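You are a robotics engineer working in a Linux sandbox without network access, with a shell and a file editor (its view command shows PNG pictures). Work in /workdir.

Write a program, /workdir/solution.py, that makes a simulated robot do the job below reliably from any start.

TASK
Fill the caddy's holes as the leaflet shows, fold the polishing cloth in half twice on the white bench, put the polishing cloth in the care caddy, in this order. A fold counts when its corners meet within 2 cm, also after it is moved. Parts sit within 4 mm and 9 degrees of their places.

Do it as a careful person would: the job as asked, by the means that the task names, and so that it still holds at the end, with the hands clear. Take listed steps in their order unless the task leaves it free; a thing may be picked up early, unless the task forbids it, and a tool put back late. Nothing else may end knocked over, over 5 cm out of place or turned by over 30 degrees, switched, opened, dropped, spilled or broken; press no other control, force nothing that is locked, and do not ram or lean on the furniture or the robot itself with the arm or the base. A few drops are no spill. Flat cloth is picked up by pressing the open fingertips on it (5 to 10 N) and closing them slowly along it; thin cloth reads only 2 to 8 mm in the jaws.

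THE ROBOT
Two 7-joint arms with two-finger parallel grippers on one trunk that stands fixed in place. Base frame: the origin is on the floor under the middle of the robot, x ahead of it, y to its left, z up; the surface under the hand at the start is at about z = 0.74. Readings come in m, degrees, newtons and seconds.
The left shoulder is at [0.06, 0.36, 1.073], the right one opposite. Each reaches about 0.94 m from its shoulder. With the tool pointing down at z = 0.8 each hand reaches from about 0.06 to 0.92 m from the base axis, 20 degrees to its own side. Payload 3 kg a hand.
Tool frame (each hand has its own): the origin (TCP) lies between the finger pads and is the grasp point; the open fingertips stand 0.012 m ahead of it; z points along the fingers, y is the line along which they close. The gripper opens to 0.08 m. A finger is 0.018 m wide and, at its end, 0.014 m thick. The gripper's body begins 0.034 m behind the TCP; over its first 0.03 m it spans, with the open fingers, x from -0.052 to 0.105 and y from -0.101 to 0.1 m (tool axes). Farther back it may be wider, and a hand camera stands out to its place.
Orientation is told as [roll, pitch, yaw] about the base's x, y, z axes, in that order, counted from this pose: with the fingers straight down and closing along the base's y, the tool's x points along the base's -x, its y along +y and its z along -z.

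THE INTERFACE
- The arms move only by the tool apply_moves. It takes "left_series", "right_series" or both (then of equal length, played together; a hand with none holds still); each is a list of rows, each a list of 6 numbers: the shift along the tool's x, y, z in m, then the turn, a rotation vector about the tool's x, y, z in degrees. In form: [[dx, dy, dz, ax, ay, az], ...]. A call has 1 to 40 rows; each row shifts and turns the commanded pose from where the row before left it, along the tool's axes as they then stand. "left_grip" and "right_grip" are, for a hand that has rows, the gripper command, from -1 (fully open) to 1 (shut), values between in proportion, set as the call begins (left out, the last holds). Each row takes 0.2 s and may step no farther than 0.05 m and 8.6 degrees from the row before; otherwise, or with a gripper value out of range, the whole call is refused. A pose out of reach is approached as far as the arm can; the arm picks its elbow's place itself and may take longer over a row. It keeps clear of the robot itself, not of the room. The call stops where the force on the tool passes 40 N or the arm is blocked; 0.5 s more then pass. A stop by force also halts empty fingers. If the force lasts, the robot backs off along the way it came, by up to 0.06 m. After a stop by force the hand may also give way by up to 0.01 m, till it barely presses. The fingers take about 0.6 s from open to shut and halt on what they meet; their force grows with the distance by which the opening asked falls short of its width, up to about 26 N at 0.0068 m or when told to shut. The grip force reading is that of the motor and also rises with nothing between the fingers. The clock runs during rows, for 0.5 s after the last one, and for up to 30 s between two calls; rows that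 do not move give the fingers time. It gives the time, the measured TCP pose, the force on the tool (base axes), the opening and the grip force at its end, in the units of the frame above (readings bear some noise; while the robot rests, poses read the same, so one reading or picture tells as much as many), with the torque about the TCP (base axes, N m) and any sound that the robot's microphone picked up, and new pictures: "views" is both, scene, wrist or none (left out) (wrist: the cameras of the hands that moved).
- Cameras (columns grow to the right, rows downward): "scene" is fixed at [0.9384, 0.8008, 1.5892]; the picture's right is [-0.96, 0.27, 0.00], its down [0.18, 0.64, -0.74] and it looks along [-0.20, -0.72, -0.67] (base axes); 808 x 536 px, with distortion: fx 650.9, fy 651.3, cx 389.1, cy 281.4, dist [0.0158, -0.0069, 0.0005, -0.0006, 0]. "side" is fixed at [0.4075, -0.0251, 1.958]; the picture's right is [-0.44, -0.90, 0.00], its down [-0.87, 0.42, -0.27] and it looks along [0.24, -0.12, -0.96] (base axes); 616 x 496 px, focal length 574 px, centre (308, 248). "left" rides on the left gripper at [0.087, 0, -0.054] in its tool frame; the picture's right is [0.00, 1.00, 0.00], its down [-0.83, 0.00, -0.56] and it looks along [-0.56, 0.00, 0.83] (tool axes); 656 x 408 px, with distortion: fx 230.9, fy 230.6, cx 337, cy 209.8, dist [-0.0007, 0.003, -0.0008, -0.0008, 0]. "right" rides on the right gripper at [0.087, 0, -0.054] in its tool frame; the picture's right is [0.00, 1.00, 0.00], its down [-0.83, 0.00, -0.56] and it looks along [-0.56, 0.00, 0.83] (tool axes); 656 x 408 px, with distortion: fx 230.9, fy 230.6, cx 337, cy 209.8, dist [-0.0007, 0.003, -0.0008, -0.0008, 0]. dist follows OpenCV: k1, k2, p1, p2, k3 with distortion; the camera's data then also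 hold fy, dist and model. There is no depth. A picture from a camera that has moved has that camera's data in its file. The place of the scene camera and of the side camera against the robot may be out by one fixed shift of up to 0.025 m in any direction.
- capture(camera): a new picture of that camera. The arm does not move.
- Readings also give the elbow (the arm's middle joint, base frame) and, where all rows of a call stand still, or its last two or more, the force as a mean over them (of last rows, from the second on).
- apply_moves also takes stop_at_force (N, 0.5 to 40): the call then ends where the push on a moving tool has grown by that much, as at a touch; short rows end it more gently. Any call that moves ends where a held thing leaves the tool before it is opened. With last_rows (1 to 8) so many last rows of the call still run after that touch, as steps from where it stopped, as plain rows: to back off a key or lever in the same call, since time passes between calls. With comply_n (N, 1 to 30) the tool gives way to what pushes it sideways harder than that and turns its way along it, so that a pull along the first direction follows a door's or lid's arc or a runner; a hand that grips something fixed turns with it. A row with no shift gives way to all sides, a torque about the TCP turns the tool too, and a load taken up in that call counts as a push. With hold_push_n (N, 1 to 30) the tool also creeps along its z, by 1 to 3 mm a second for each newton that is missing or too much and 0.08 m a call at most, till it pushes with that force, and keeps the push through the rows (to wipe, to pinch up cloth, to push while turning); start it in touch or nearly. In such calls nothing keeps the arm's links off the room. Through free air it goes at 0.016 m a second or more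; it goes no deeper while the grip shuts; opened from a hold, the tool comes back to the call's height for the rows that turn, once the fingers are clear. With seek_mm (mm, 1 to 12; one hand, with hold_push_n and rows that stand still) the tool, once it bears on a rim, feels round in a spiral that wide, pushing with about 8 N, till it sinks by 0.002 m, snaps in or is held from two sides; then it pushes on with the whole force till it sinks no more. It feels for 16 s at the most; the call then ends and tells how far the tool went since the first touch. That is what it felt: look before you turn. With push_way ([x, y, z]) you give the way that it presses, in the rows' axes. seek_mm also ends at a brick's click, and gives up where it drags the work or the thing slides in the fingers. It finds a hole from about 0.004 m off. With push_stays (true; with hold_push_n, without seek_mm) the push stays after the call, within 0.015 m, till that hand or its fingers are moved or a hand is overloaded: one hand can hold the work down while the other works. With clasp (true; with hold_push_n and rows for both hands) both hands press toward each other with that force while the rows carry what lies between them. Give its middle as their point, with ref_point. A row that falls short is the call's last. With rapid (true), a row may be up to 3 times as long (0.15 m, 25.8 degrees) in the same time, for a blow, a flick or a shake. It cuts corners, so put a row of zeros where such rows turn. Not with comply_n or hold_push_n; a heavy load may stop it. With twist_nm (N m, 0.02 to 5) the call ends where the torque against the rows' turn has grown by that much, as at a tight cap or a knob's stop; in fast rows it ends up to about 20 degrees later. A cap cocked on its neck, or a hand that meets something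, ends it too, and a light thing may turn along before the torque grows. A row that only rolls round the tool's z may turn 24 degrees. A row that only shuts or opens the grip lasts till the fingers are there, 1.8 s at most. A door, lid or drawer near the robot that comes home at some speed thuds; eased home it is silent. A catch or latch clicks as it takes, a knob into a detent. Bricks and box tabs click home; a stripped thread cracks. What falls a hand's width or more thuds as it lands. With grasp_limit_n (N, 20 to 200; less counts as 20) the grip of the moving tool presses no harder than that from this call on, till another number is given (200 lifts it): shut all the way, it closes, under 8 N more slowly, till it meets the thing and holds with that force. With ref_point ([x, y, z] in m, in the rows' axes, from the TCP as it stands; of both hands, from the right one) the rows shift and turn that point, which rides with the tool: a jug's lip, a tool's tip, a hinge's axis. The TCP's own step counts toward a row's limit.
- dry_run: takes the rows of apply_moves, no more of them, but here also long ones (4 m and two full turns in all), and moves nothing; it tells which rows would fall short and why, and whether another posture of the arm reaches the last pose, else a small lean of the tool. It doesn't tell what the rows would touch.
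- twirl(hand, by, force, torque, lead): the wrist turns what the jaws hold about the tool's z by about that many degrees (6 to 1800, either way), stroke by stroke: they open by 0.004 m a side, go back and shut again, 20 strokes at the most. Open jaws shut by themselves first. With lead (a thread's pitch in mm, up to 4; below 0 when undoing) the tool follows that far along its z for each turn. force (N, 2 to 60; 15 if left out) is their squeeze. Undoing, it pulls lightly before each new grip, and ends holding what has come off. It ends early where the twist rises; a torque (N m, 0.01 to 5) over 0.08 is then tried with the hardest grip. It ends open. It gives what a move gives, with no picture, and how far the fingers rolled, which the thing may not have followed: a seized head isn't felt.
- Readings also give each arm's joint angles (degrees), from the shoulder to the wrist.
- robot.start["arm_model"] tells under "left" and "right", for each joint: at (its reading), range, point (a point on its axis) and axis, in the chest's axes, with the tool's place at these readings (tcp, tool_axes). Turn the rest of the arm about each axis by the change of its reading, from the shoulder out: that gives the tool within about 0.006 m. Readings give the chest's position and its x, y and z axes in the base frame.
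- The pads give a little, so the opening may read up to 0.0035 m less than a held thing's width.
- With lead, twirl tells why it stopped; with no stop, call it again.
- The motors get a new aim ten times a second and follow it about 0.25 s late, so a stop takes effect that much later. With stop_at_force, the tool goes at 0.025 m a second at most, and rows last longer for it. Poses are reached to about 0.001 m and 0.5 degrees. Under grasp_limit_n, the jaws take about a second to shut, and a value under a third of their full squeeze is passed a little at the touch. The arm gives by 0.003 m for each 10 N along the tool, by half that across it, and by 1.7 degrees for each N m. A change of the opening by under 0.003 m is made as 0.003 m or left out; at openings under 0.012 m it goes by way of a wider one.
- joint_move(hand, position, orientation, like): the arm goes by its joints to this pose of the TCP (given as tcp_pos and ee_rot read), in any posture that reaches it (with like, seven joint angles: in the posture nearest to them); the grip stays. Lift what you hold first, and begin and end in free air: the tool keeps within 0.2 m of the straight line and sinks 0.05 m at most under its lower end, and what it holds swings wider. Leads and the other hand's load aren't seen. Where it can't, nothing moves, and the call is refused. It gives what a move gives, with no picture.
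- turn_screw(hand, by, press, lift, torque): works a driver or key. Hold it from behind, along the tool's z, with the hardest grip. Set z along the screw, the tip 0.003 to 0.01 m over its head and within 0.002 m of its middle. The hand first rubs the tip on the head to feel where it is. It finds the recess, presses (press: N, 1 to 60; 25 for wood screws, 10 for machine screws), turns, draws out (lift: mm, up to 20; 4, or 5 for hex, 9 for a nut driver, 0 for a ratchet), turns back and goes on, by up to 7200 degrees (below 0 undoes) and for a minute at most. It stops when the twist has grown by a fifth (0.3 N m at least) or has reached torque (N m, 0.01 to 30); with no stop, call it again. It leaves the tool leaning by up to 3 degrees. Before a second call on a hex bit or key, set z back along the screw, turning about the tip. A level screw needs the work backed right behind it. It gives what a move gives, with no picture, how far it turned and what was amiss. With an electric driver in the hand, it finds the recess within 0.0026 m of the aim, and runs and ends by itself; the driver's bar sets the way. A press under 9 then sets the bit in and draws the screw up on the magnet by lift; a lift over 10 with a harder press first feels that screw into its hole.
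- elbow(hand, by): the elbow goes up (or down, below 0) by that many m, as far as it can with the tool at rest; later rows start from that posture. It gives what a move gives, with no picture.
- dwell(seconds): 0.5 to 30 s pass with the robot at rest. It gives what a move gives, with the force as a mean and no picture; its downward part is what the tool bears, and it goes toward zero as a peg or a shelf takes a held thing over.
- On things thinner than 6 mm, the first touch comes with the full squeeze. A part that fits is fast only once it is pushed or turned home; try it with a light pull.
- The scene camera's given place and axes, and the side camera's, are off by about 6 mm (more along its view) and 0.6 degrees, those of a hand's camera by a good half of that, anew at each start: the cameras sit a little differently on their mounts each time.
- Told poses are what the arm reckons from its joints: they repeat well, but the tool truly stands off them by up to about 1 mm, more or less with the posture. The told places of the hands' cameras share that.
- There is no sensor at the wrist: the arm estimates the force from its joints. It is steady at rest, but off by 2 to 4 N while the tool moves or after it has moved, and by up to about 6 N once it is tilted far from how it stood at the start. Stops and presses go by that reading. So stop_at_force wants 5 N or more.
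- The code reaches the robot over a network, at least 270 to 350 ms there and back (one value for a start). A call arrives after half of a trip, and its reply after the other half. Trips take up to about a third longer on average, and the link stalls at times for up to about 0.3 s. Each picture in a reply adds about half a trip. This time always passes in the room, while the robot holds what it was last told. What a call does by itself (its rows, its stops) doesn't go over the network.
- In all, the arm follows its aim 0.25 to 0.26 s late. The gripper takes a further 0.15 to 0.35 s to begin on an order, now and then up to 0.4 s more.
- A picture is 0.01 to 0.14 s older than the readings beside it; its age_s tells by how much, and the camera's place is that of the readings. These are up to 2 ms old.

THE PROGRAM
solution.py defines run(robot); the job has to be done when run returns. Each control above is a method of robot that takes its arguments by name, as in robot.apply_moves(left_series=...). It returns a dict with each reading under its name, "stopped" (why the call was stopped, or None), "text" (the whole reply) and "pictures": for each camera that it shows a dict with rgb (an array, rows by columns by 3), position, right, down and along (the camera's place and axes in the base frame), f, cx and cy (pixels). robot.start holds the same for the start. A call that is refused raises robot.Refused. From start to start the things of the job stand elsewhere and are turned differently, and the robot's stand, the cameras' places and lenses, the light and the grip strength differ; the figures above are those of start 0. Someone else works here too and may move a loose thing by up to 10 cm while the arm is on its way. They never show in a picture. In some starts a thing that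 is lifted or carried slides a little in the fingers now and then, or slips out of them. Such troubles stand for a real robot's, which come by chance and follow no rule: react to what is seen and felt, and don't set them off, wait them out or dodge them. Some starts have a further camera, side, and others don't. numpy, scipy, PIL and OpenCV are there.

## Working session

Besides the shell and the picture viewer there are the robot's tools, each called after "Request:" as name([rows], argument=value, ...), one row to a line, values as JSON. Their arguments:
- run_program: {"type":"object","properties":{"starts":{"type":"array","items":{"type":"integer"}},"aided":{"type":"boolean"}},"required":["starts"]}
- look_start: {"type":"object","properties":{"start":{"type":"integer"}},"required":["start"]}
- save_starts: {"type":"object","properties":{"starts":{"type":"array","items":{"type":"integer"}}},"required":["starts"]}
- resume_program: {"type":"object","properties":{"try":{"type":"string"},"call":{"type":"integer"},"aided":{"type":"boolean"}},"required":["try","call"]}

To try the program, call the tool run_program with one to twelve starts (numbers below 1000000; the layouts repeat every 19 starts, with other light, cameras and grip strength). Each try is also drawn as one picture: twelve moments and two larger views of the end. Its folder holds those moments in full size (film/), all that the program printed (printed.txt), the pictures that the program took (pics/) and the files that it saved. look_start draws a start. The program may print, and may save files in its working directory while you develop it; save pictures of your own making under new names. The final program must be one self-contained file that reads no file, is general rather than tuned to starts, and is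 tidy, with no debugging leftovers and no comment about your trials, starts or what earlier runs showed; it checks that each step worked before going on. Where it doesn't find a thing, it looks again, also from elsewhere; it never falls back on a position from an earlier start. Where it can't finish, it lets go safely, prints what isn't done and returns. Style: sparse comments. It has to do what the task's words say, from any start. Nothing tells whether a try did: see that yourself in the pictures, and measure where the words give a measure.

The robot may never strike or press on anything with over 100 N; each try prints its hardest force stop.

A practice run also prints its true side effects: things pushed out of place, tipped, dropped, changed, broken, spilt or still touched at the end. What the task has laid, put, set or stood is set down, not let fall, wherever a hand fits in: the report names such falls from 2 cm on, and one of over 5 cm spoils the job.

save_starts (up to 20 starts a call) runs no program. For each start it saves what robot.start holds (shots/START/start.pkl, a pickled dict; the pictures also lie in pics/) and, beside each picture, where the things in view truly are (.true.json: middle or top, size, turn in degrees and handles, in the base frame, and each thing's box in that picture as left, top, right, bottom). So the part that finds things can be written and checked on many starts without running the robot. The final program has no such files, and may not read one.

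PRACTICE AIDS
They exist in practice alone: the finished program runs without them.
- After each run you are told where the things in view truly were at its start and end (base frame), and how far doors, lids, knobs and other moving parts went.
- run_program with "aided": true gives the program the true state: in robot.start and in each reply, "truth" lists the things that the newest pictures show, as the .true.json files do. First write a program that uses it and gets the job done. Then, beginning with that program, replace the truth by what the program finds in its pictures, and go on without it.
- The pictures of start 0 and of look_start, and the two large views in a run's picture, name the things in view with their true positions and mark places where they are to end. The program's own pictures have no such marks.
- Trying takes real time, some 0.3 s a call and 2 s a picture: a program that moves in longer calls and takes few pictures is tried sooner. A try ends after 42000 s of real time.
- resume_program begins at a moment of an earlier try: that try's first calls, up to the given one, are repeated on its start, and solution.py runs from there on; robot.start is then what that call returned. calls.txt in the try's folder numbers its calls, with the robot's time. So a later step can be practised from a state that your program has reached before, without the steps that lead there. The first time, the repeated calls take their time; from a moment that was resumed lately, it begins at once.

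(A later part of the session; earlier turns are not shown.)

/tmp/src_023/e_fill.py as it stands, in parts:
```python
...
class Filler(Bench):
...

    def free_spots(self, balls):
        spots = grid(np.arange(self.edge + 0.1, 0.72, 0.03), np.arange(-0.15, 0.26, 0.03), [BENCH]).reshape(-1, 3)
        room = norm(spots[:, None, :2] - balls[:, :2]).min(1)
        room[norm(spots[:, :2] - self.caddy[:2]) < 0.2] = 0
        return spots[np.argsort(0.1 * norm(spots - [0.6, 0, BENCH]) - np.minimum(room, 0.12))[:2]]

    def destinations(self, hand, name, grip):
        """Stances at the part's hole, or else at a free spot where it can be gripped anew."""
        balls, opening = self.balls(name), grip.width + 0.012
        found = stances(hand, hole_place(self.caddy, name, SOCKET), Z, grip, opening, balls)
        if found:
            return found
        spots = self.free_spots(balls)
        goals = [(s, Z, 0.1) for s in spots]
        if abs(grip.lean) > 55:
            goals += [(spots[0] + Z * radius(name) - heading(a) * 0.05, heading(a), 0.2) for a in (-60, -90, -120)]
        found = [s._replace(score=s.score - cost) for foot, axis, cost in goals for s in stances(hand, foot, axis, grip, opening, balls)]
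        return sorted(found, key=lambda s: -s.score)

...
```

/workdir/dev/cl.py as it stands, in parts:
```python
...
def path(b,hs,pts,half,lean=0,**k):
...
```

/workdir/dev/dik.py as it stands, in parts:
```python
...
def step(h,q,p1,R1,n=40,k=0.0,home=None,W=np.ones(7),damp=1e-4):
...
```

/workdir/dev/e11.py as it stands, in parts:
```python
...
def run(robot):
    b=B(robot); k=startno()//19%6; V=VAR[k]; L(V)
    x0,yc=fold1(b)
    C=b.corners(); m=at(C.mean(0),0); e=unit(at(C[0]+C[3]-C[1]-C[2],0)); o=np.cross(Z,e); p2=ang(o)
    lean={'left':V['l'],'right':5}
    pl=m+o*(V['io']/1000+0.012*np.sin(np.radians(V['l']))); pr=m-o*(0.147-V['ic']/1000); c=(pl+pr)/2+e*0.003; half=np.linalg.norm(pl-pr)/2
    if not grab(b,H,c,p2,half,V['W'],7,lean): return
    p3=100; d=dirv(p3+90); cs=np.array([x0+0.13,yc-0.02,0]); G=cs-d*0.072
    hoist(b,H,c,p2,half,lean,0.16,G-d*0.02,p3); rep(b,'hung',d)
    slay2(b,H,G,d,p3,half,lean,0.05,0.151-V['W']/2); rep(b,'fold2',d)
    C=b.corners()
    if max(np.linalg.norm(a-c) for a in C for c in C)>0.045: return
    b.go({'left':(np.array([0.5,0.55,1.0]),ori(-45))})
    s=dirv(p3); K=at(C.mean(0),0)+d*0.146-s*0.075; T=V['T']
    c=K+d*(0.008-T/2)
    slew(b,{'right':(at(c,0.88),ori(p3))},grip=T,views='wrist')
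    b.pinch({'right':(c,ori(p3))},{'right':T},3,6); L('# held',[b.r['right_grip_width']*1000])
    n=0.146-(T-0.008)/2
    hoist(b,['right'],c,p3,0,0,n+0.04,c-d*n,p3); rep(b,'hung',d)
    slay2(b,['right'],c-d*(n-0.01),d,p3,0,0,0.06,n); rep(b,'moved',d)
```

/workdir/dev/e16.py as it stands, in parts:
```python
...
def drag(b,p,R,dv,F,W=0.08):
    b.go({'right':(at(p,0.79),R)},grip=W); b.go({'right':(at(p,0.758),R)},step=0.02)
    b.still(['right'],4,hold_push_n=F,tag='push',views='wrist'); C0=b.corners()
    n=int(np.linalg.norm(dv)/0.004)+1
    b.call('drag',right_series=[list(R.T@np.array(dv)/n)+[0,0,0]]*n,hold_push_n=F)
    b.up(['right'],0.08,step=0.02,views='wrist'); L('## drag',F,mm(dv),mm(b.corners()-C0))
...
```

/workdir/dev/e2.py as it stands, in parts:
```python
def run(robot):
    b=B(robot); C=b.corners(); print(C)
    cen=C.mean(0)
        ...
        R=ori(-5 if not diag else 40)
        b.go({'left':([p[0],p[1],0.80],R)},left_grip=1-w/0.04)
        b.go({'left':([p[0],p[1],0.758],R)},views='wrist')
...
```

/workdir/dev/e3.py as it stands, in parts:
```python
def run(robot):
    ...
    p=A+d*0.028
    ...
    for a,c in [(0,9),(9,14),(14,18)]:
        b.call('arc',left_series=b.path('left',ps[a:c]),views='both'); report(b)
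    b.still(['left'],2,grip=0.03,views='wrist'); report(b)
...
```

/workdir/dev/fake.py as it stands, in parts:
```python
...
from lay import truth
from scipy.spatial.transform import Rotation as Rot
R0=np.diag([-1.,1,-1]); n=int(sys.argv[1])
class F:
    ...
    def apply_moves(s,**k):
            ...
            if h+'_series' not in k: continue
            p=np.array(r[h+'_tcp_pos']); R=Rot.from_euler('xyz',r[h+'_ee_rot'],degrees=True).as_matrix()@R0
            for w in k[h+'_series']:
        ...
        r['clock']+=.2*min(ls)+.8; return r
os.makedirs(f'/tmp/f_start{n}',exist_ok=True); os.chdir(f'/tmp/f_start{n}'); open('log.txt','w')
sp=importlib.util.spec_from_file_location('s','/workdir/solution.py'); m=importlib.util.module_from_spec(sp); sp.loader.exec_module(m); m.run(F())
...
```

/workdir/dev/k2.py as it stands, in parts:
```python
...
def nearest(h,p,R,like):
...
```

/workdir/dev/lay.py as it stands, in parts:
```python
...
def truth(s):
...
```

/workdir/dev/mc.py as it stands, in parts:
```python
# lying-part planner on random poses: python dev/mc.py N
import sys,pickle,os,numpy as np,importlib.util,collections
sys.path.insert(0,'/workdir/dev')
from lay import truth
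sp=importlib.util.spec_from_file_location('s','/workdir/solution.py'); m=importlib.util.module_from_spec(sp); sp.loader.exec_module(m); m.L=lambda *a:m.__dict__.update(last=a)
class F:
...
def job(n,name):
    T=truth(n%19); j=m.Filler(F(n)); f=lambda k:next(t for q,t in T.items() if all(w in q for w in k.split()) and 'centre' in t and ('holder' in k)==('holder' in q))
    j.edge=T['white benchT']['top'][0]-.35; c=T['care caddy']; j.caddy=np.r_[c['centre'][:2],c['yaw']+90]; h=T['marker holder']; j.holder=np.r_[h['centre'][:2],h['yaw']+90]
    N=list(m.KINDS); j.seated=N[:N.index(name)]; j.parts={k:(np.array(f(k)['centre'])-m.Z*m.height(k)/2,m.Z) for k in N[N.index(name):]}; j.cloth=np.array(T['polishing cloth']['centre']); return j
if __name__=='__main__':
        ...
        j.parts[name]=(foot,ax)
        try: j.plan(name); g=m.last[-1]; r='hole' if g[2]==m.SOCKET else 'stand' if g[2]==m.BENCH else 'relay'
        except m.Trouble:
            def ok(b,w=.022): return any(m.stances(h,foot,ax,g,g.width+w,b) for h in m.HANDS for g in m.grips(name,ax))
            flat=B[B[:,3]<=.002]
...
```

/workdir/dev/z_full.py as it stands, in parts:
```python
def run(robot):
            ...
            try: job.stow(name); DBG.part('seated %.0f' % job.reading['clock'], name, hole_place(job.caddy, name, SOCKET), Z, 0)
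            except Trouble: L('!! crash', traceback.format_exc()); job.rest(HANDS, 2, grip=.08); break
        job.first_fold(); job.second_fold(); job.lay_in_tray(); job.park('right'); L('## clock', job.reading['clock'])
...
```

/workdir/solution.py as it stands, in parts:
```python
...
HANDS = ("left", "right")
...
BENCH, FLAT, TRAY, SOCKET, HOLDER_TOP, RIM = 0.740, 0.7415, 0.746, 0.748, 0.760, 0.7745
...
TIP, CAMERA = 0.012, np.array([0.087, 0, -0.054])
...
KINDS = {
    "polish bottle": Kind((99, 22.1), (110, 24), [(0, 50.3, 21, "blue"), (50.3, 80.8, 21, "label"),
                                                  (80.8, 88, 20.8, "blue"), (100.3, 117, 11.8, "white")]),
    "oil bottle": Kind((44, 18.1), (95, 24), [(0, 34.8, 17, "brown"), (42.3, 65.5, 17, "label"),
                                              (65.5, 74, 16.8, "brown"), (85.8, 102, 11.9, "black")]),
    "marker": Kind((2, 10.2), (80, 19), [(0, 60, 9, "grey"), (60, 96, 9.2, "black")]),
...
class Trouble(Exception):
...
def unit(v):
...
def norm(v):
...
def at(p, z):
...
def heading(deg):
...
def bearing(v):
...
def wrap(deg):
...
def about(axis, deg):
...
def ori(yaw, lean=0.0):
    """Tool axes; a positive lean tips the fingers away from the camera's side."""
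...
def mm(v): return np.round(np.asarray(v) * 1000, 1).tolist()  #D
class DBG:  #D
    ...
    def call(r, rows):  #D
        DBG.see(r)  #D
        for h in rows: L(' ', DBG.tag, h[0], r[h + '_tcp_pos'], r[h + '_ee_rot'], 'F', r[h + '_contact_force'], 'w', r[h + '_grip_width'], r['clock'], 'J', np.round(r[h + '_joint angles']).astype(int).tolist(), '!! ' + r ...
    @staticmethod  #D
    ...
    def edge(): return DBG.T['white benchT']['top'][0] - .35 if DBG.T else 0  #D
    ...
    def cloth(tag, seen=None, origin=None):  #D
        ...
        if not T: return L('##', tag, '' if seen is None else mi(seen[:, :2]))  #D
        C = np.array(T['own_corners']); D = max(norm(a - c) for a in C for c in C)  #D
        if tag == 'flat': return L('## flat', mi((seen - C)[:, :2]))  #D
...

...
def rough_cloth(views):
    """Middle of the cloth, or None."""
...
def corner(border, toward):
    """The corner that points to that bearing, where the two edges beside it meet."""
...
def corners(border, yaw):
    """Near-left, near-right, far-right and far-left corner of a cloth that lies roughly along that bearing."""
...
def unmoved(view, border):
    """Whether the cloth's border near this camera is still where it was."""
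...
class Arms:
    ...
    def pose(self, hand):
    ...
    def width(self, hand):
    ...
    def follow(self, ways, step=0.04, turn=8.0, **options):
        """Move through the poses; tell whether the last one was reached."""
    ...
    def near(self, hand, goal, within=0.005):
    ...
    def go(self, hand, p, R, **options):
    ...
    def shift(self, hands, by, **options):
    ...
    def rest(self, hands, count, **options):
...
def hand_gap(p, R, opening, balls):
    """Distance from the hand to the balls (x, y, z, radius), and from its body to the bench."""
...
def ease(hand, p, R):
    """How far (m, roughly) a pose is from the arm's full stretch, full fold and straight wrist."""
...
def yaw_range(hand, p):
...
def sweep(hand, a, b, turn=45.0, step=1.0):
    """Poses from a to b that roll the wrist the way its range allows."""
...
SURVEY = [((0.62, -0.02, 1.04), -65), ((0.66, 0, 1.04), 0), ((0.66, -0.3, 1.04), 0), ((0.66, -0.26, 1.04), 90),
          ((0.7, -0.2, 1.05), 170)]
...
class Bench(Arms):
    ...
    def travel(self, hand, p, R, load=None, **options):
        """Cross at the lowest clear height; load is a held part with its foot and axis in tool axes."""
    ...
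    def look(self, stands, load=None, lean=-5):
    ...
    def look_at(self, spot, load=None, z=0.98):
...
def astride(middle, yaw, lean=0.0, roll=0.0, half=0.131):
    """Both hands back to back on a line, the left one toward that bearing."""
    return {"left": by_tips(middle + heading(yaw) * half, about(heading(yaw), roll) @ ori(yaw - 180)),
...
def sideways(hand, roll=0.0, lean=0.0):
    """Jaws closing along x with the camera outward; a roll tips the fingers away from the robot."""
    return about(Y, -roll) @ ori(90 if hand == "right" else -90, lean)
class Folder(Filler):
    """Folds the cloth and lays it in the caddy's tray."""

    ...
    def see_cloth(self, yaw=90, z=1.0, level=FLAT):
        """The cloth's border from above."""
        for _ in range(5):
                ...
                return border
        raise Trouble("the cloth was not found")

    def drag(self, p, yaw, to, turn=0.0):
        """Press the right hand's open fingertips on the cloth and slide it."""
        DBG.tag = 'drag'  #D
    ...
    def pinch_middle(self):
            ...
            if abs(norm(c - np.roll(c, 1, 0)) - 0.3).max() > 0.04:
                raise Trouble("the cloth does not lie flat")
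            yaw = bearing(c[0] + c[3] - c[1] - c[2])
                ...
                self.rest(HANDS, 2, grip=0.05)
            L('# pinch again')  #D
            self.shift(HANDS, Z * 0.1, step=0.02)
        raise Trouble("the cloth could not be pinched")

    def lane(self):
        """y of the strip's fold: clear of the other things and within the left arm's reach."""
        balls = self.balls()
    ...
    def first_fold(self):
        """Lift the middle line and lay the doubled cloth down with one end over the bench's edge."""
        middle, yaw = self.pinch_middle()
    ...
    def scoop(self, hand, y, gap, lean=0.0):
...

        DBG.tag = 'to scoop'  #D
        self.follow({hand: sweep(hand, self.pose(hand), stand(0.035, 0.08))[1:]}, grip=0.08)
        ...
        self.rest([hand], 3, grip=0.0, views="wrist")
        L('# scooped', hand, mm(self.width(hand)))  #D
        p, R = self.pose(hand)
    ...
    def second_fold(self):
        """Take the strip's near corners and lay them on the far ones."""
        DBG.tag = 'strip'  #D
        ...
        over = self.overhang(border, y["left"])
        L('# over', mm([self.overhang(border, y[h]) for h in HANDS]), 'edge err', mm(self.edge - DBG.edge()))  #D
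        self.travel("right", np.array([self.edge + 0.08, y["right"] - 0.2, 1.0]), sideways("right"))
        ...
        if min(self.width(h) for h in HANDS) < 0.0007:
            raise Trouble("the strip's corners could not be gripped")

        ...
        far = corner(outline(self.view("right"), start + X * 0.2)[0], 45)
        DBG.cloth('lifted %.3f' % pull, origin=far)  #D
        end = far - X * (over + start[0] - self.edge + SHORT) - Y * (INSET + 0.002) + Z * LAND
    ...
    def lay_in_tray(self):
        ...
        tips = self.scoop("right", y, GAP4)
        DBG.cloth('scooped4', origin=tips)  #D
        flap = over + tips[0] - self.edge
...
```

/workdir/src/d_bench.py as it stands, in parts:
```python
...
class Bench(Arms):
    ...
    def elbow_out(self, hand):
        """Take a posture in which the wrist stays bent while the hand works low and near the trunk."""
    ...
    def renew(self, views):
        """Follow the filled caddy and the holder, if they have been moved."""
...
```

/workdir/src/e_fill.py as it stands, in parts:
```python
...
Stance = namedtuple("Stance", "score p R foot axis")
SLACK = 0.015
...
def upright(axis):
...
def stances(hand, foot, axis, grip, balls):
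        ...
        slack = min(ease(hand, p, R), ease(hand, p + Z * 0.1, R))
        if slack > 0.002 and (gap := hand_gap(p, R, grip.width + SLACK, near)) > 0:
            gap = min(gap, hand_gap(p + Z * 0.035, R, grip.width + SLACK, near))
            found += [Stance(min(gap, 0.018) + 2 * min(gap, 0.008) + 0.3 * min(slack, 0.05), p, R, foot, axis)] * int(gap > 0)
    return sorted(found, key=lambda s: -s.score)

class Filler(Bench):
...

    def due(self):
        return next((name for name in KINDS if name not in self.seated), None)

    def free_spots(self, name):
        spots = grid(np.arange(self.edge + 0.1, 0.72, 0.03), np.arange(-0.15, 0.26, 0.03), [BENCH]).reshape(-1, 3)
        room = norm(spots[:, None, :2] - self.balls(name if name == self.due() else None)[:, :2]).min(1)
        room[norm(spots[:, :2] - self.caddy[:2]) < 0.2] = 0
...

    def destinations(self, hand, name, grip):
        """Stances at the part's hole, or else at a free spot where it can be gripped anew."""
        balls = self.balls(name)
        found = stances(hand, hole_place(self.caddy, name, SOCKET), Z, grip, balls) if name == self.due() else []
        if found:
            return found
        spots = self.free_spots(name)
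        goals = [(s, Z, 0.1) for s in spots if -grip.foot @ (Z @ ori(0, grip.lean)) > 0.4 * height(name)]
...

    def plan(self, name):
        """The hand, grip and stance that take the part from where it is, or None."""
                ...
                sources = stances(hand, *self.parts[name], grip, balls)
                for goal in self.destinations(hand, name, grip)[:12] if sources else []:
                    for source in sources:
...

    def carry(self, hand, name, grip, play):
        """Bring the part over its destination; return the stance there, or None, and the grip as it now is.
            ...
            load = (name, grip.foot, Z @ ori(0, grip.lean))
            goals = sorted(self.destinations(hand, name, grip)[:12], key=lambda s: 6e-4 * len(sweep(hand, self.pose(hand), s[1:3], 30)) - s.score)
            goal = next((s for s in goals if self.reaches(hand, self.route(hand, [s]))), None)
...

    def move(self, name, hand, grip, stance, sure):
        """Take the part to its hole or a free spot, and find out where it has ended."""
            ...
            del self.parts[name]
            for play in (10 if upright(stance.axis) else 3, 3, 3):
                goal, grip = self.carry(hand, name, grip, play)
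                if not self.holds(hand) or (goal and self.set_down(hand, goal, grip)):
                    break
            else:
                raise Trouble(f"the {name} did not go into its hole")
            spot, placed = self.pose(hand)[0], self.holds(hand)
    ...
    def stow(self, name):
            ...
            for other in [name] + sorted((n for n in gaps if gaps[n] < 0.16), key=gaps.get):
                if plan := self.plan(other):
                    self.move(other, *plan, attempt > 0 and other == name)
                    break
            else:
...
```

```bash
cd /workdir; python - <<'E'
s=open('src/e_fill.py').read()
s=s.replace('''        if slack > 0.002 and (gap := hand_gap(p, R, grip.width + SLACK, near)) > 0:
            gap = min(gap, hand_gap(p + Z * 0.035, R, grip.width + SLACK, near))
            found += [Stance(min(gap, 0.018) + 2 * min(gap, 0.008) + 0.3 * min(slack, 0.05), p, R, foot, axis)] * int(gap > 0)
''','''        gap = hand_gap(p, R, grip.width + SLACK, near) if slack > 0.002 else -1
        if gap > 0.001:
            found.append(Stance(min(gap, 0.018) + 2 * min(gap, 0.008) + 0.3 * min(slack, 0.05), p, R, foot, axis))
''')
s=s.replace('''    def due(self):
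        return next((name for name in KINDS if name not in self.seated), None)

    def free_spots(self, name):''','''    def free_spots(self, balls):''')
s=s.replace("self.balls(name if name == self.due() else None)[:, :2]","balls[:, :2]")
s=s.replace('def destinations(self, hand, name, grip):','def destinations(self, hand, name, grip, home):')
s=s.replace('''        """Stances at the part's hole, or else at a free spot where it can be gripped anew."""''','''        """Stances at the part's hole if it is to go home, or else at a free spot where it can be gripped anew."""''')
s=s.replace("if name == self.due() else []","if home else []").replace("spots = self.free_spots(name)","spots = self.free_spots(balls)")
s=s.replace("def plan(self, name):","def plan(self, name, home):").replace("self.destinations(hand, name, grip)[:12] if sources","self.destinations(hand, name, grip, home)[:12] if sources")
s=s.replace("def carry(self, hand, name, grip, play):","def carry(self, hand, name, grip, home, play):").replace("sorted(self.destinations(hand, name, grip)[:12]","sorted(self.destinations(hand, name, grip, home)[:12]")
s=s.replace("def move(self, name, hand, grip, stance, sure):","def move(self, name, hand, grip, stance, home, sure):")
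s=s.replace('''            for play in (10 if upright(stance.axis) else 3, 3, 3):
                goal, grip = self.carry(hand, name, grip, play)
''','''            for turn in range(4):
                goal, grip = self.carry(hand, name, grip, home and turn < 2, 10 if upright(stance.axis) and not turn else 3)
''').replace('''f"the {name} did not go into its hole"''','''f"the {name} could not be set down"''')
s=s.replace('''                if plan := self.plan(other):
                    self.move(other, *plan, attempt > 0 and other == name)
''','''                plan = self.plan(other, other == name)
                if plan:
                    self.move(other, *plan, other == name, other == name and attempt > 0)
''')
open('src/e_fill.py','w').write(s)
s=open('dev/mc.py').read().replace('j.plan(name); g=','assert j.plan(name,True); g=').replace('except m.Trouble:','except AssertionError:').replace('g,g.width+w,b)','g,b)')
open('dev/mc.py','w').write(s)
E
cat > src/f_cloth.py <<'E'


# Fingertip paths as advance and height in m, then the share of the scooping roll.
LAY = [(0, 0.135), (0.02, 0.118), (0.045, 0.098), (0.07, 0.075), (0.095, 0.05), (0.118, 0.026), (0.135, 0.012), (0.145, 0.008)]
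PEEL = [(0.001, 0.023, 0.9), (0.005, 0.058, 0.7), (0.016, 0.095, 0.4), (0.038, 0.124, 0.15), (0.07, 0.133, 0)]
ARC = [(-0.111, 0.116), (-0.08, 0.1), (-0.058, 0.081), (-0.038, 0.06), (-0.022, 0.039), (-0.01, 0.019), (-0.003, 0.006), (0, 0)]
HANG = [(0.005, 0.025, 0.9), (0.02, 0.06, 0.7), (0.05, 0.1, 0.4), (0.07, 0.135, 0.15), (0.08, 0.17, 0), (0.08, 0.29, 0)]
DRAPE = [(-0.148, 0.128), (-0.118, 0.118), (-0.088, 0.102), (-0.063, 0.082), (-0.04, 0.056), (-0.023, 0.03), (-0.011, 0.01), (0, 0)]
SIDE, LAYER = 0.302, 0.0009
ROLL, LEAN = 28, 5
OVERHANG, GAP = 0.021, 0.007
INSET, SPAN, SHORT, LAND, ASIDE = 0.016, 0.114, 0.004, 0.012, 0.03
LL, LR, STRETCH, BIAS = 0, 0, 0.0, 0.0015  #D


def by_tips(p, R):
    return p - TIP * R[:, 2], R


def astride(middle, yaw, half=0.131, u=0):
    """Both hands back to back on a line, the left one toward that bearing."""
    half += STRETCH * u  #D
    return {"left": by_tips(middle + heading(yaw) * half, ori(yaw - 180, LL * u)), "right": by_tips(middle - heading(yaw) * half, ori(yaw, LR * u))}


def sideways(hand, roll=0.0, lean=0.0):
    """Jaws closing along x with the camera outward; a roll tips the fingers away from the robot."""
    return about(Y, -ROLL * roll) @ ori(90 if hand == "right" else -90, lean)


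def measures(c, length, width, within):
    """Whether the corners span a rectangle of that size."""
    sides = np.sort(norm(c - np.roll(c, 1, 0)))
    return abs(sides - [width, width, length, length]).max() < within


class Folder(Filler):
    """Folds the cloth and lays it in the caddy's tray."""

    def together(self, stands, **options):
        self.follow({h: [s[h] for s in stands] for h in stands[0]}, **options)
        return not self.reading["stopped"] and all(self.near(h, goal, 0.012) for h, goal in stands[-1].items())

    def has_cloth(self, hands, layers):
        return all(self.width(h) > (layers - 0.6) * LAYER for h in hands)

    def release(self, hands, opening=0.04):
        DBG.tag = 'loose'  #D
        self.rest(hands, 3, grip=opening)
        self.shift(hands, Z * 0.14, step=0.02)

    def see_cloth(self, yaw=90, z=1.0, level=FLAT):
        """The cloth's border from above."""
        for _ in range(5):
            if self.cloth is None:
                self.cloth = rough_cloth(self.look(SURVEY + [((0.55, 0.15, 1.05), 60)]))
                continue
            view = self.look([(at(self.cloth + heading(yaw) * 0.02, z), yaw)], lean=-20)[0]
            border, area = outline(view, self.cloth, level)
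            before, self.cloth = self.cloth, border.mean(0) if area > 0.008 else None
            if self.cloth is not None and norm(self.cloth - before) < 0.04:
                return border
        raise Trouble("the cloth was not found")

    def drag(self, p, yaw, to, turn=0.0):
        """Press the right hand's open fingertips on the cloth and slide it."""
        DBG.tag = 'drag'  #D
        self.travel("right", at(p, 0.8), ori(yaw), grip=0.08)
        self.go("right", at(p, FLAT + TIP + 0.008), ori(yaw), step=0.02)
        self.rest(["right"], 5, hold_push_n=5)
        z = self.pose("right")[0][2]
        way = [(at(q, z), ori(yaw + turn)) for q in (p + 0.3 * (to - p), to)]
        self.follow({"right": way}, step=0.008, turn=4, hold_push_n=5)
        self.shift(["right"], Z * 0.08, step=0.02)
        self.cloth = at(to, FLAT) + about(Z, turn) @ at(self.cloth - p, 0)

    def lift_middle(self):
        """Pinch both ends of the flat cloth's middle line and lift it; return that line's middle and bearing."""
        for _ in range(6):
            DBG.tag = 'flat'  #D
            border = self.see_cloth(180, 1.04)
            c = corners(border, 0)
            DBG.cloth('flat', c)  #D
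            if not measures(c, SIDE, SIDE, 0.04):
                raise Trouble("the cloth does not lie flat")
            yaw = bearing(c[0] + c[3] - c[1] - c[2])
            middle = c.mean(0) + heading(yaw - 90) * BIAS
            lack = 0.012 - ease("right", *astride(middle, yaw)["right"])
            if lack > 0:
                spot = c[1] + unit(middle - c[1]) * 0.075
                self.drag(spot, yaw + 45, spot + unit(c[1] - middle) * (lack + 0.015))
                continue
            self.elbow_out("right")
            DBG.tag = 'pinch'  #D
            for hand in ("right", "left"):
                self.travel(hand, *astride(at(middle, 0.9), yaw, 0.14)[hand], grip=0.04)
            self.together([astride(middle + Z * 0.05, yaw)] * 3, views="wrist")
            if unmoved(self.view("right"), border) and self.together([astride(middle + Z * 0.001, yaw)], step=0.02):
                for count, opening in ((3, None), (1, 0.028), (1, 0.016), (4, 0.0)):
                    self.rest(HANDS, count, grip=opening, hold_push_n=7)
                L('# held', mm([self.width(h) for h in HANDS]))  #D
                way = [astride(middle + Z * z, yaw) for z in (0.015, 0.04, 0.075, 0.11, 0.145, 0.16)]
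                if max(map(self.width, HANDS)) < 3.3 * LAYER and self.has_cloth(HANDS, 2):
                    DBG.tag = 'hoist'  #D
                    if self.together(way) and self.has_cloth(HANDS, 2):
                        return middle, yaw
                    self.together([astride(middle + Z * 0.008, yaw)], step=0.02)
            L('# pinch again')  #D
            self.release(HANDS, 0.05)
        raise Trouble("the cloth could not be pinched")

    def lane(self):
        """y of the strip's fold: clear of the other things and within the left arm's reach."""
        balls = self.balls()
        balls = balls[(balls[:, 0] < self.edge + 0.38) & (balls[:, 2] > BENCH)]
        y = (balls[:, 1] + balls[:, 3] + np.where(balls[:, 2] > HOLDER_TOP, 0.12, 0.043)).max(initial=-0.02)
        while ease("left", *astride(np.array([self.edge + 0.135, y, FLAT]), 0)["left"]) < 0.02 and y < 0.2:
            y += 0.005
        return y

    def first_fold(self):
        """Lift the middle line and lay the doubled cloth down with one end over the bench's edge."""
        DBG.tag = 'filled'  #D
        self.renew(self.look_at((at(self.caddy, 0) + at(self.holder, 0)) / 2, z=1.04))
        middle, yaw = self.lift_middle()
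        hem = np.array([self.edge - OVERHANG + 0.154, self.lane() + 0.155, FLAT])
        way = [astride(middle + (hem + Y * 0.02 - middle) * u + Z * 0.16, yaw * (1 - u), u=u) for u in np.linspace(0, 1, 14)[1:]]
        turned = self.together(way + way[-1:] * 3, views="wrist")
        DBG.cloth('hoist')  #D
        DBG.tag = 'lay'  #D
        if not (turned and self.together([astride(hem - Y * u + Z * z, 0, u=1) for u, z in LAY])):
            raise Trouble("the doubled cloth could not be laid down")
        self.release(HANDS, 0.05)
        (left, _), (right, _) = self.pose("left"), self.pose("right")
        DBG.tag = 'apart'  #D
        self.together([{"left": (left + a, ori(turn - 180)), "right": (right + b, ori(turn))} for a, b, turn in (
            ([0, 0.08, 0.02], [0, -0.04, 0.06], 10), ([-0.02, 0.2, 0.05], [0.04, -0.06, 0.08], 50), ([-0.06, 0.28, 0.08], [0.1, -0.06, 0.1], 90))])
        self.cloth = hem - Y * 0.08

    def overhang(self, border, y):
        return self.edge - border[abs(border[:, 1] - y) < 0.008, 0].min(initial=1)

    def scoop(self, spots, lean, layers):
        """Slip a finger under the cloth where it overhangs the bench's edge, at a y for each hand, and close on it."""
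        def stand(out, z, opening=0.08):
            turns = {h: sideways(h, 1, lean) for h in spots}
            return {h: by_tips(np.array([self.edge - GAP - out, spots[h], FLAT + z]) + R[:, 1] * np.sign(R[0, 1]) * opening / 2, R)
                    for h, R in turns.items()}

        for hand in spots:
            self.elbow_out(hand)
        DBG.tag = 'to scoop'  #D
        ready = self.together([stand(0.0, 0.17), stand(0.03, 0.04), stand(0.03, -0.005), stand(0.022, -0.025)], step=0.025, turn=5, views="wrist")
        DBG.tag = 'scoop'  #D
        if ready and self.together([stand(0.001, -0.024), stand(0, 0.003)], step=0.005):
            for opening in (0.062, 0.044, 0.026):
                self.together([stand(0, 0.003, opening)], step=0.004, grip=opening)
            self.rest(spots, 1, grip=0.013)
            self.rest(spots, 3, grip=0.0, views="wrist")
            L('# scooped', mm([self.width(h) for h in spots]))  #D
            if self.has_cloth(spots, layers):
                return True
            self.rest(spots, 3, grip=0.02)
            self.together([stand(0.03, 0.015, 0.02)], step=0.006)
        self.release(spots)
        return False

    def second_fold(self):
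        """Take the strip's near corners and lay them on the far ones."""
        for _ in range(8):
            DBG.tag = 'strip'  #D
            border = self.see_cloth()
            c = corners(border, 0)
            DBG.cloth('strip', c)  #D
            if not measures(c, SIDE, SIDE / 2, 0.03):
                raise Trouble("the first fold did not come out even")
            skew, y = bearing(c[2] + c[3] - c[0] - c[1]), c[0, 1] - INSET
            over = [self.overhang(border, y), self.overhang(border, y - SPAN)]
            L('# over', mm(over), 'skew %.1f' % skew, 'edge err', mm(self.edge - DBG.edge()))  #D
            if abs(skew) > 4 or abs(np.subtract(over, OVERHANG)).max() > 0.006:
                turn = -skew if abs(skew) > 4 else np.degrees(np.arctan2(over[1] - over[0], SPAN))
                length = (over[0] + over[1]) / 2 + self.cloth[0] - self.edge if abs(skew) <= 4 else SIDE / 2
                goal = [self.edge - OVERHANG + length, np.clip(self.cloth[1], self.lane() + 0.07, self.lane() + 0.09), FLAT]
                self.drag(self.cloth, 90 + skew, np.array(goal), turn)
            elif self.scoop({"right": y - SPAN, "left": y}, LEAN, 2):
                break
        else:
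            raise Trouble("the strip's corners could not be gripped")

        def stand(p, roll=0.0):
            return {h: by_tips(p - Y * SPAN * (h == "right"), sideways(h, roll, LEAN)) for h in HANDS}

        start, pull = np.array([self.edge - GAP, y, FLAT]), 0.0
        DBG.cloth('scooped', origin=start)  #D
        while ease("right", *stand(start + X * (0.265 - pull))["right"]) < 0.015 and pull < 0.08:
            pull += 0.005
        DBG.tag = 'lift'  #D
        way = [stand(start + X * (u - pull * z / 0.133) + Z * z, roll) for u, z, roll in PEEL]
        lifted = self.together(way + way[-1:] * 2, step=0.02, views="wrist")
        border, area = outline(self.view("right"), start + X * 0.2)
        if not (lifted and area and self.has_cloth(HANDS, 2)):
            raise Trouble("the strip's corners could not be lifted")
        far = corner(border, 45)
        DBG.cloth('lifted %.3f' % pull, origin=far)  #D
        end = far - X * (over[0] - GAP + SHORT) - Y * (INSET + 0.001) + Z * LAND
        DBG.tag = 'arc'  #D
        self.together([stand(end + X * u + Z * z) for u, z in ARC], step=0.02, views="wrist")
        DBG.cloth('landed', origin=far)  #D
        self.release(HANDS)
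        self.cloth = far - [0.075, 0.075, 0]

    def take_square(self):
        """Turn the square's loose edges to the robot, slide them over the bench's edge and grip them."""
        DBG.tag = 'square'  #D
        c = corners(self.see_cloth(z=0.95), 0)
        DBG.cloth('square', c)  #D
        if not measures(c, SIDE / 2, SIDE / 2, 0.03):
            raise Trouble("the second fold did not come out even")
        yaw = bearing(c[3] - c[0])
        spot = (c[0] + c[3]) / 2 + heading(yaw - 90) * 0.045
        self.drag(spot, yaw + 90, np.array([self.edge + 0.045 - OVERHANG, self.lane() + 0.085, FLAT]), 90 - yaw)
        for _ in range(8):
            DBG.tag = 'edge'  #D
            border = self.see_cloth(z=0.95)
            c = corners(border, 0)
            middle, skew = (c[0] + c[1]) / 2, bearing(c[0] - c[1]) - 90
            over = self.overhang(border, middle[1] + ASIDE)
            DBG.cloth('edge %.1f skew %.1f' % (over * 1000, skew), origin=np.array([self.edge, middle[1] + ASIDE, FLAT]))  #D
            if abs(over - OVERHANG) > 0.004 or abs(skew) > 10:
                spot = middle + heading(skew) * max(0.045, 0.03 + over)
                self.drag(spot, 180 + skew, spot + X * (over - OVERHANG), -skew * (abs(skew) > 10))
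            elif self.scoop({"right": middle[1] + ASIDE}, 0, 4):
                return np.array([self.edge - GAP, middle[1] + ASIDE, FLAT + 0.003]), over - GAP
        raise Trouble("the folded cloth could not be gripped")

    def lay_in_tray(self):
        tips, flap = self.take_square()
        DBG.cloth('scooped4', origin=tips)  #D
        DBG.tag = 'hang'  #D
        self.follow({"right": [by_tips(tips + X * u + Z * z, sideways("right", roll)) for u, z, roll in HANG]}, step=0.025, views="wrist")
        DBG.cloth('hung')  #D
        for _ in range(3):
            caddy = self.caddy
            middle = at(caddy, TRAY + LAND) - heading(caddy[2]) * 0.03
            lo, hi = yaw_range("right", middle)
            yaw = caddy[2] if (caddy[2] - lo) % 360 < hi - lo else caddy[2] + 180
            R = ori(yaw)
            end = middle + R[:, 1] * (0.08 - flap) + heading(yaw) * ASIDE
            way = [by_tips(end + R[:, 1] * u + Z * z, R) for u, z in DRAPE]
            DBG.tag = 'carry'  #D
            over = at(way[0][0], 1.05), R
            self.follow({"right": sweep("right", self.pose("right"), over)[1:] + [over] * 3}, step=0.03, views="wrist")
            self.renew([self.view("right")])
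            if self.caddy is caddy:
                break
        DBG.tag = 'tray'  #D
        self.follow({"right": [(at(way[0][0], 0.93), R)] * 3 + way}, step=0.02, views="wrist")
        DBG.cloth('down')  #D
        self.release(["right"])
        self.cloth = middle
        DBG.tag = 'end'  #D
        border = self.see_cloth(yaw, 0.97, TRAY + 0.005)
        DBG.cloth('END %s %s' % (mm((border.mean(0) - middle) @ R[:, :2]), round(wrap(yaw - caddy[2]))))  #D
E
cat > dev/var.py <<'E'


PARTS = True
VAR = [{}, dict(LR=-4, ASIDE=.015), dict(LL=4, ASIDE=0.0, LEAN=3), dict(LL=-4, LEAN=7, SPAN=.11), dict(STRETCH=.003, ASIDE=.015, SHORT=.007), dict(BIAS=0.0, STRETCH=-.003, ASIDE=0.0)]
E
cat > dev/fake2.py <<'E'
# cloth phase on a joint-level stand-in with made-up outlines: python dev/fake2.py STARTS
import sys,pickle,os,numpy as np,importlib.util
sys.path.insert(0,'/workdir/dev')
from lay import truth
from k2 import step,nearest,fk,gap
src=open('/workdir/dev/fake.py').read(); exec(src[src.index('from scipy'):src.index('os.makedirs')].replace('n=int(sys.argv[1])',''))
sp=importlib.util.spec_from_file_location('s','/workdir/solution.py'); m=importlib.util.module_from_spec(sp); sp.loader.exec_module(m)
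class G(F):
    def __init__(s): F.__init__(s); s.q={h:np.array(s.start[h+'_joint angles']) for h in m.HANDS}; s.bad={}
    def note(s,h):
        q=s.q[h]
        for k,b in (('j6',q[5]<12),('j5',abs(q[4])>155),('j4',q[3]>171 or q[3]<15),('j2',abs(q[1])>96),('j13',abs(q[[0,2]]).max()>155),('j7',not -200<q[6]<112)):
            if b: s.bad.setdefault(m.DBG.tag+' '+h[0],set()).add(k)
    def apply_moves(s,**k):
        for i in range(len(k.get('left_series') or k['right_series'])):
            r=F.apply_moves(s,**{a:(v[i:i+1] if 'series' in a else v) for a,v in k.items()}); r['clock']-=.8
            for h in m.HANDS:
                if h+'_series' in k: s.q[h]=step(h,s.q[h],np.array(r[h+'_tcp_pos']),Rot.from_euler('xyz',r[h+'_ee_rot'],degrees=True).as_matrix()@R0,2); s.note(h); r[h+'_joint angles']=s.q[h]
            if i%3==0 and gap(s.q['left'],s.q['right'])[0]<.03: s.bad.setdefault(m.DBG.tag,set()).add('gap')
        if k.get('right_grip')==1 and len(k['right_series'])==3 and 'left_grip' not in k: r['right_grip_width']=.0036
        r['clock']+=.8; return r
    def joint_move(s,hand,position,orientation,like):
        s.q[hand]=nearest(hand,np.array(position),m.ori(orientation[2]),like); return s.r
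def poly(C): return np.vstack([np.linspace(a,b,200) for a,b in zip(C,np.roll(C,-1,0))])
def rect(x0,x1,y0,y1): return poly(np.array([[x0,y1,m.FLAT],[x0,y0,m.FLAT],[x1,y0,m.FLAT],[x1,y1,m.FLAT]]))
for n in map(int,sys.argv[1:]):
    os.makedirs(f'/tmp/f_start{n}',exist_ok=True); os.chdir(f'/tmp/f_start{n}'); open('log.txt','w'); T=truth(n%19); st={'shift':0}
    def survey(j):
        st['j']=j; j.edge=T['white benchT']['top'][0]-.35; c=T['care caddy']; j.caddy=np.r_[c['centre'][:2],c['yaw']+90]; h=T['marker holder']; j.holder=np.r_[h['centre'][:2],h['yaw']+90]
        j.seated=list(m.KINDS); j.cloth=np.array(T['polishing cloth']['centre'])
    def outline(view,near,*a):
        j=st['j']; t=m.DBG.tag; e=j.edge; y=j.lane()
        if t=='flat': return poly(np.array(T['polishing cloth']['own_corners']))+st['shift'],.09
        if t=='strip': return rect(e-.02,e+.284,y,y+.15),.044
        if t=='lift': x=j.pose('left')[0][0]; return rect(x+.02,x+.185,y,y+.15),.02
        return rect(j.cloth[0]-.075,j.cloth[0]+.075,j.cloth[1]-.075,j.cloth[1]+.075),.022
    drag=m.Folder.drag
    def d2(j,p,yaw,to,turn=0):
        if m.DBG.tag=='flat': st['shift']=st['shift']+to-p
        drag(j,p,yaw,to,turn)
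    m.Folder.survey=survey; m.outline=outline; m.unmoved=lambda *a:True; m.PARTS=False; m.Folder.drag=d2; m.View=lambda *a:None; m.Folder.renew=lambda *a:None; m.VAR=[{}]
    g=G(); m.run(g); m.Folder.drag=drag
    L=open('log.txt').read(); print(n,'lane %.3f'%st['j'].lane(),{k:' '.join(v) for k,v in g.bad.items()},L[L.index('!! crash'):] if '!! crash' in L else L.split('\n')[-2])
E
dev/build.sh dev/var.py dev/z_full.py; time python dev/fake2.py $(seq 0 18)
```

```text
1350 solution.py
0 lane -0.001 {'hoist': 'gap', 'lay': 'gap', 'loose': 'gap'} ## clock 156.5999999999998
1 lane -0.018 {'hoist': 'gap', 'lay': 'gap'} ## clock 158.1999999999997
2 lane 0.005 {'hoist': 'gap', 'lay': 'gap'} ## clock 157.79999999999973
3 lane 0.019 {'hoist': 'gap', 'lay': 'gap'} ## clock 157.79999999999973
4 lane -0.020 {'hoist': 'gap', 'lay': 'gap', 'loose': 'gap'} ## clock 159.59999999999968
5 lane 0.014 {'hoist': 'gap', 'lay': 'gap', 'loose': 'gap'} ## clock 158.39999999999975
6 lane -0.020 {'hoist': 'gap', 'lay': 'gap', 'tray r': 'j7', 'loose r': 'j7'} ## clock 161.5999999999995
7 lane -0.020 {'hoist': 'gap', 'lay': 'gap'} ## clock 158.99999999999966
8 lane 0.094 {'hoist': 'gap', 'lay': 'gap', 'loose': 'gap'} ## clock 159.1999999999997
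9 lane -0.020 {'hoist': 'gap', 'lay': 'gap'} ## clock 157.19999999999976
10 lane -0.020 {'hoist': 'gap', 'lay': 'gap'} ## clock 157.59999999999974
11 lane -0.006 {'hoist': 'gap', 'lay': 'gap'} ## clock 157.79999999999973
12 lane -0.020 {'pinch l': 'j6', 'hoist': 'gap', 'lay': 'gap'} ## clock 158.59999999999968
13 lane 0.035 {'hoist': 'gap', 'lay': 'gap', 'loose': 'gap'} ## clock 159.3999999999997
14 lane 0.010 {'hoist': 'gap', 'lay': 'gap', 'loose': 'gap'} ## clock 158.3999999999997
15 lane 0.055 {'hoist': 'gap', 'lay': 'gap', 'loose': 'gap'} ## clock 158.3999999999997
16 lane 0.104 {'hoist': 'gap', 'lay': 'gap', 'loose': 'gap', 'apart': 'gap'} ## clock 172.19999999999914
17 lane 0.083 {'hoist': 'gap', 'lay': 'gap', 'loose': 'gap', 'to scoop l': 'j4', 'carry r': 'j7', 'tray r': 'j7', 'loose r': 'j7'} ## clock 161.5999999999995
18 lane 0.055 {'hoist': 'gap', 'lay': 'gap', 'loose': 'gap', 'apart': 'gap', 'tray r': 'j7'} ## clock 162.5999999999995
real	0m31.206s
user	0m29.981s
sys	0m0.450s
```

```bash
cd /workdir; ls; wc -l src/*.py dev/*.py; cat dev/build.sh; cat dev/var.py dev/z_full.py
```

```text
__pycache__
dev
pics
runs
shots
solution.py
src
start0
v
    86 src/a_head.py
   165 src/b1_view.py
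   211 src/b2_parts.py
    51 src/b3_cloth.py
   104 src/c_arms.py
   172 src/d_bench.py
   239 src/e_fill.py
   263 src/f_cloth.py
    61 dev/base.py
    92 dev/cl.py
    27 dev/cl2.py
    33 dev/col.py
    10 dev/data.py
    43 dev/dbg.py
    26 dev/dik.py
    28 dev/e10.py
    34 dev/e11.py
    52 dev/e12.py
    33 dev/e13.py
    82 dev/e14.py
    98 dev/e15.py
    25 dev/e16.py
   103 dev/e17.py
    21 dev/e2.py
    16 dev/e3.py
    32 dev/e4.py
    36 dev/e5.py
    21 dev/e6.py
    38 dev/e7.py
    36 dev/e8.py
    18 dev/e9.py
    19 dev/edge.py
    26 dev/fake.py
    43 dev/fake2.py
    22 dev/geo.py
    32 dev/k1.py
    15 dev/k2.py
    12 dev/k3.py
    41 dev/kin.py
    13 dev/lay.py
    31 dev/mc.py
    18 dev/mont.py
    10 dev/ov.py
    87 dev/p1.py
    94 dev/p2.py
    12 dev/prof.py
    12 dev/rep.py
    15 dev/sh2.py
     9 dev/show.py
    10 dev/t1.py
    22 dev/tags.py
    23 dev/v1.py
    13 dev/v10.py
    14 dev/v11.py
    16 dev/v12.py
    11 dev/v2.py
    28 dev/v3.py
    28 dev/v4.py
    10 dev/v5.py
     5 dev/v6.py
    10 dev/v7.py
    18 dev/v8.py
     4 dev/v9.py
     4 dev/var.py
    21 dev/wave.py
    12 dev/z_full.py
    10 dev/z_parts.py
  3026 total
#!/bin/bash
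# build.sh TAIL...  -> dev build;  build.sh final -> clean program
cd /workdir
if [ "$1" = final ]; then cat src/*.py | grep -v '#D$' > solution.py
else cat src/a_head.py dev/dbg.py $(ls src/*.py | grep -v -e a_head -e z_run) "$@" > solution.py; fi
python -m py_compile solution.py && wc -l solution.py


PARTS = True
VAR = [{}, dict(LR=-4, ASIDE=.015), dict(LL=4, ASIDE=0.0, LEAN=3), dict(LL=-4, LEAN=7, SPAN=.11), dict(STRETCH=.003, ASIDE=.015, SHORT=.007), dict(BIAS=0.0, STRETCH=-.003, ASIDE=0.0)]


def run(robot):
    try:
        no = int(os.getcwd().split('start')[-1]); V = VAR[no % len(VAR)]; globals().update(V); L(V)
        job = Folder(robot); DBG.tag = 'start'; DBG.see(robot.start); DBG.tag = 'survey'
        job.survey()
        for name in KINDS if PARTS else []:
            try: job.stow(name); DBG.part('seated %.0f' % job.reading['clock'], name, hole_place(job.caddy, name, SOCKET), Z, 0)
            except Trouble: L('!! crash', traceback.format_exc()); job.rest(HANDS, 2, grip=.08); break
        job.first_fold(); job.second_fold(); job.lay_in_tray(); job.park('right'); L('## clock', job.reading['clock'])
    except Exception: L('!! crash', traceback.format_exc())
```

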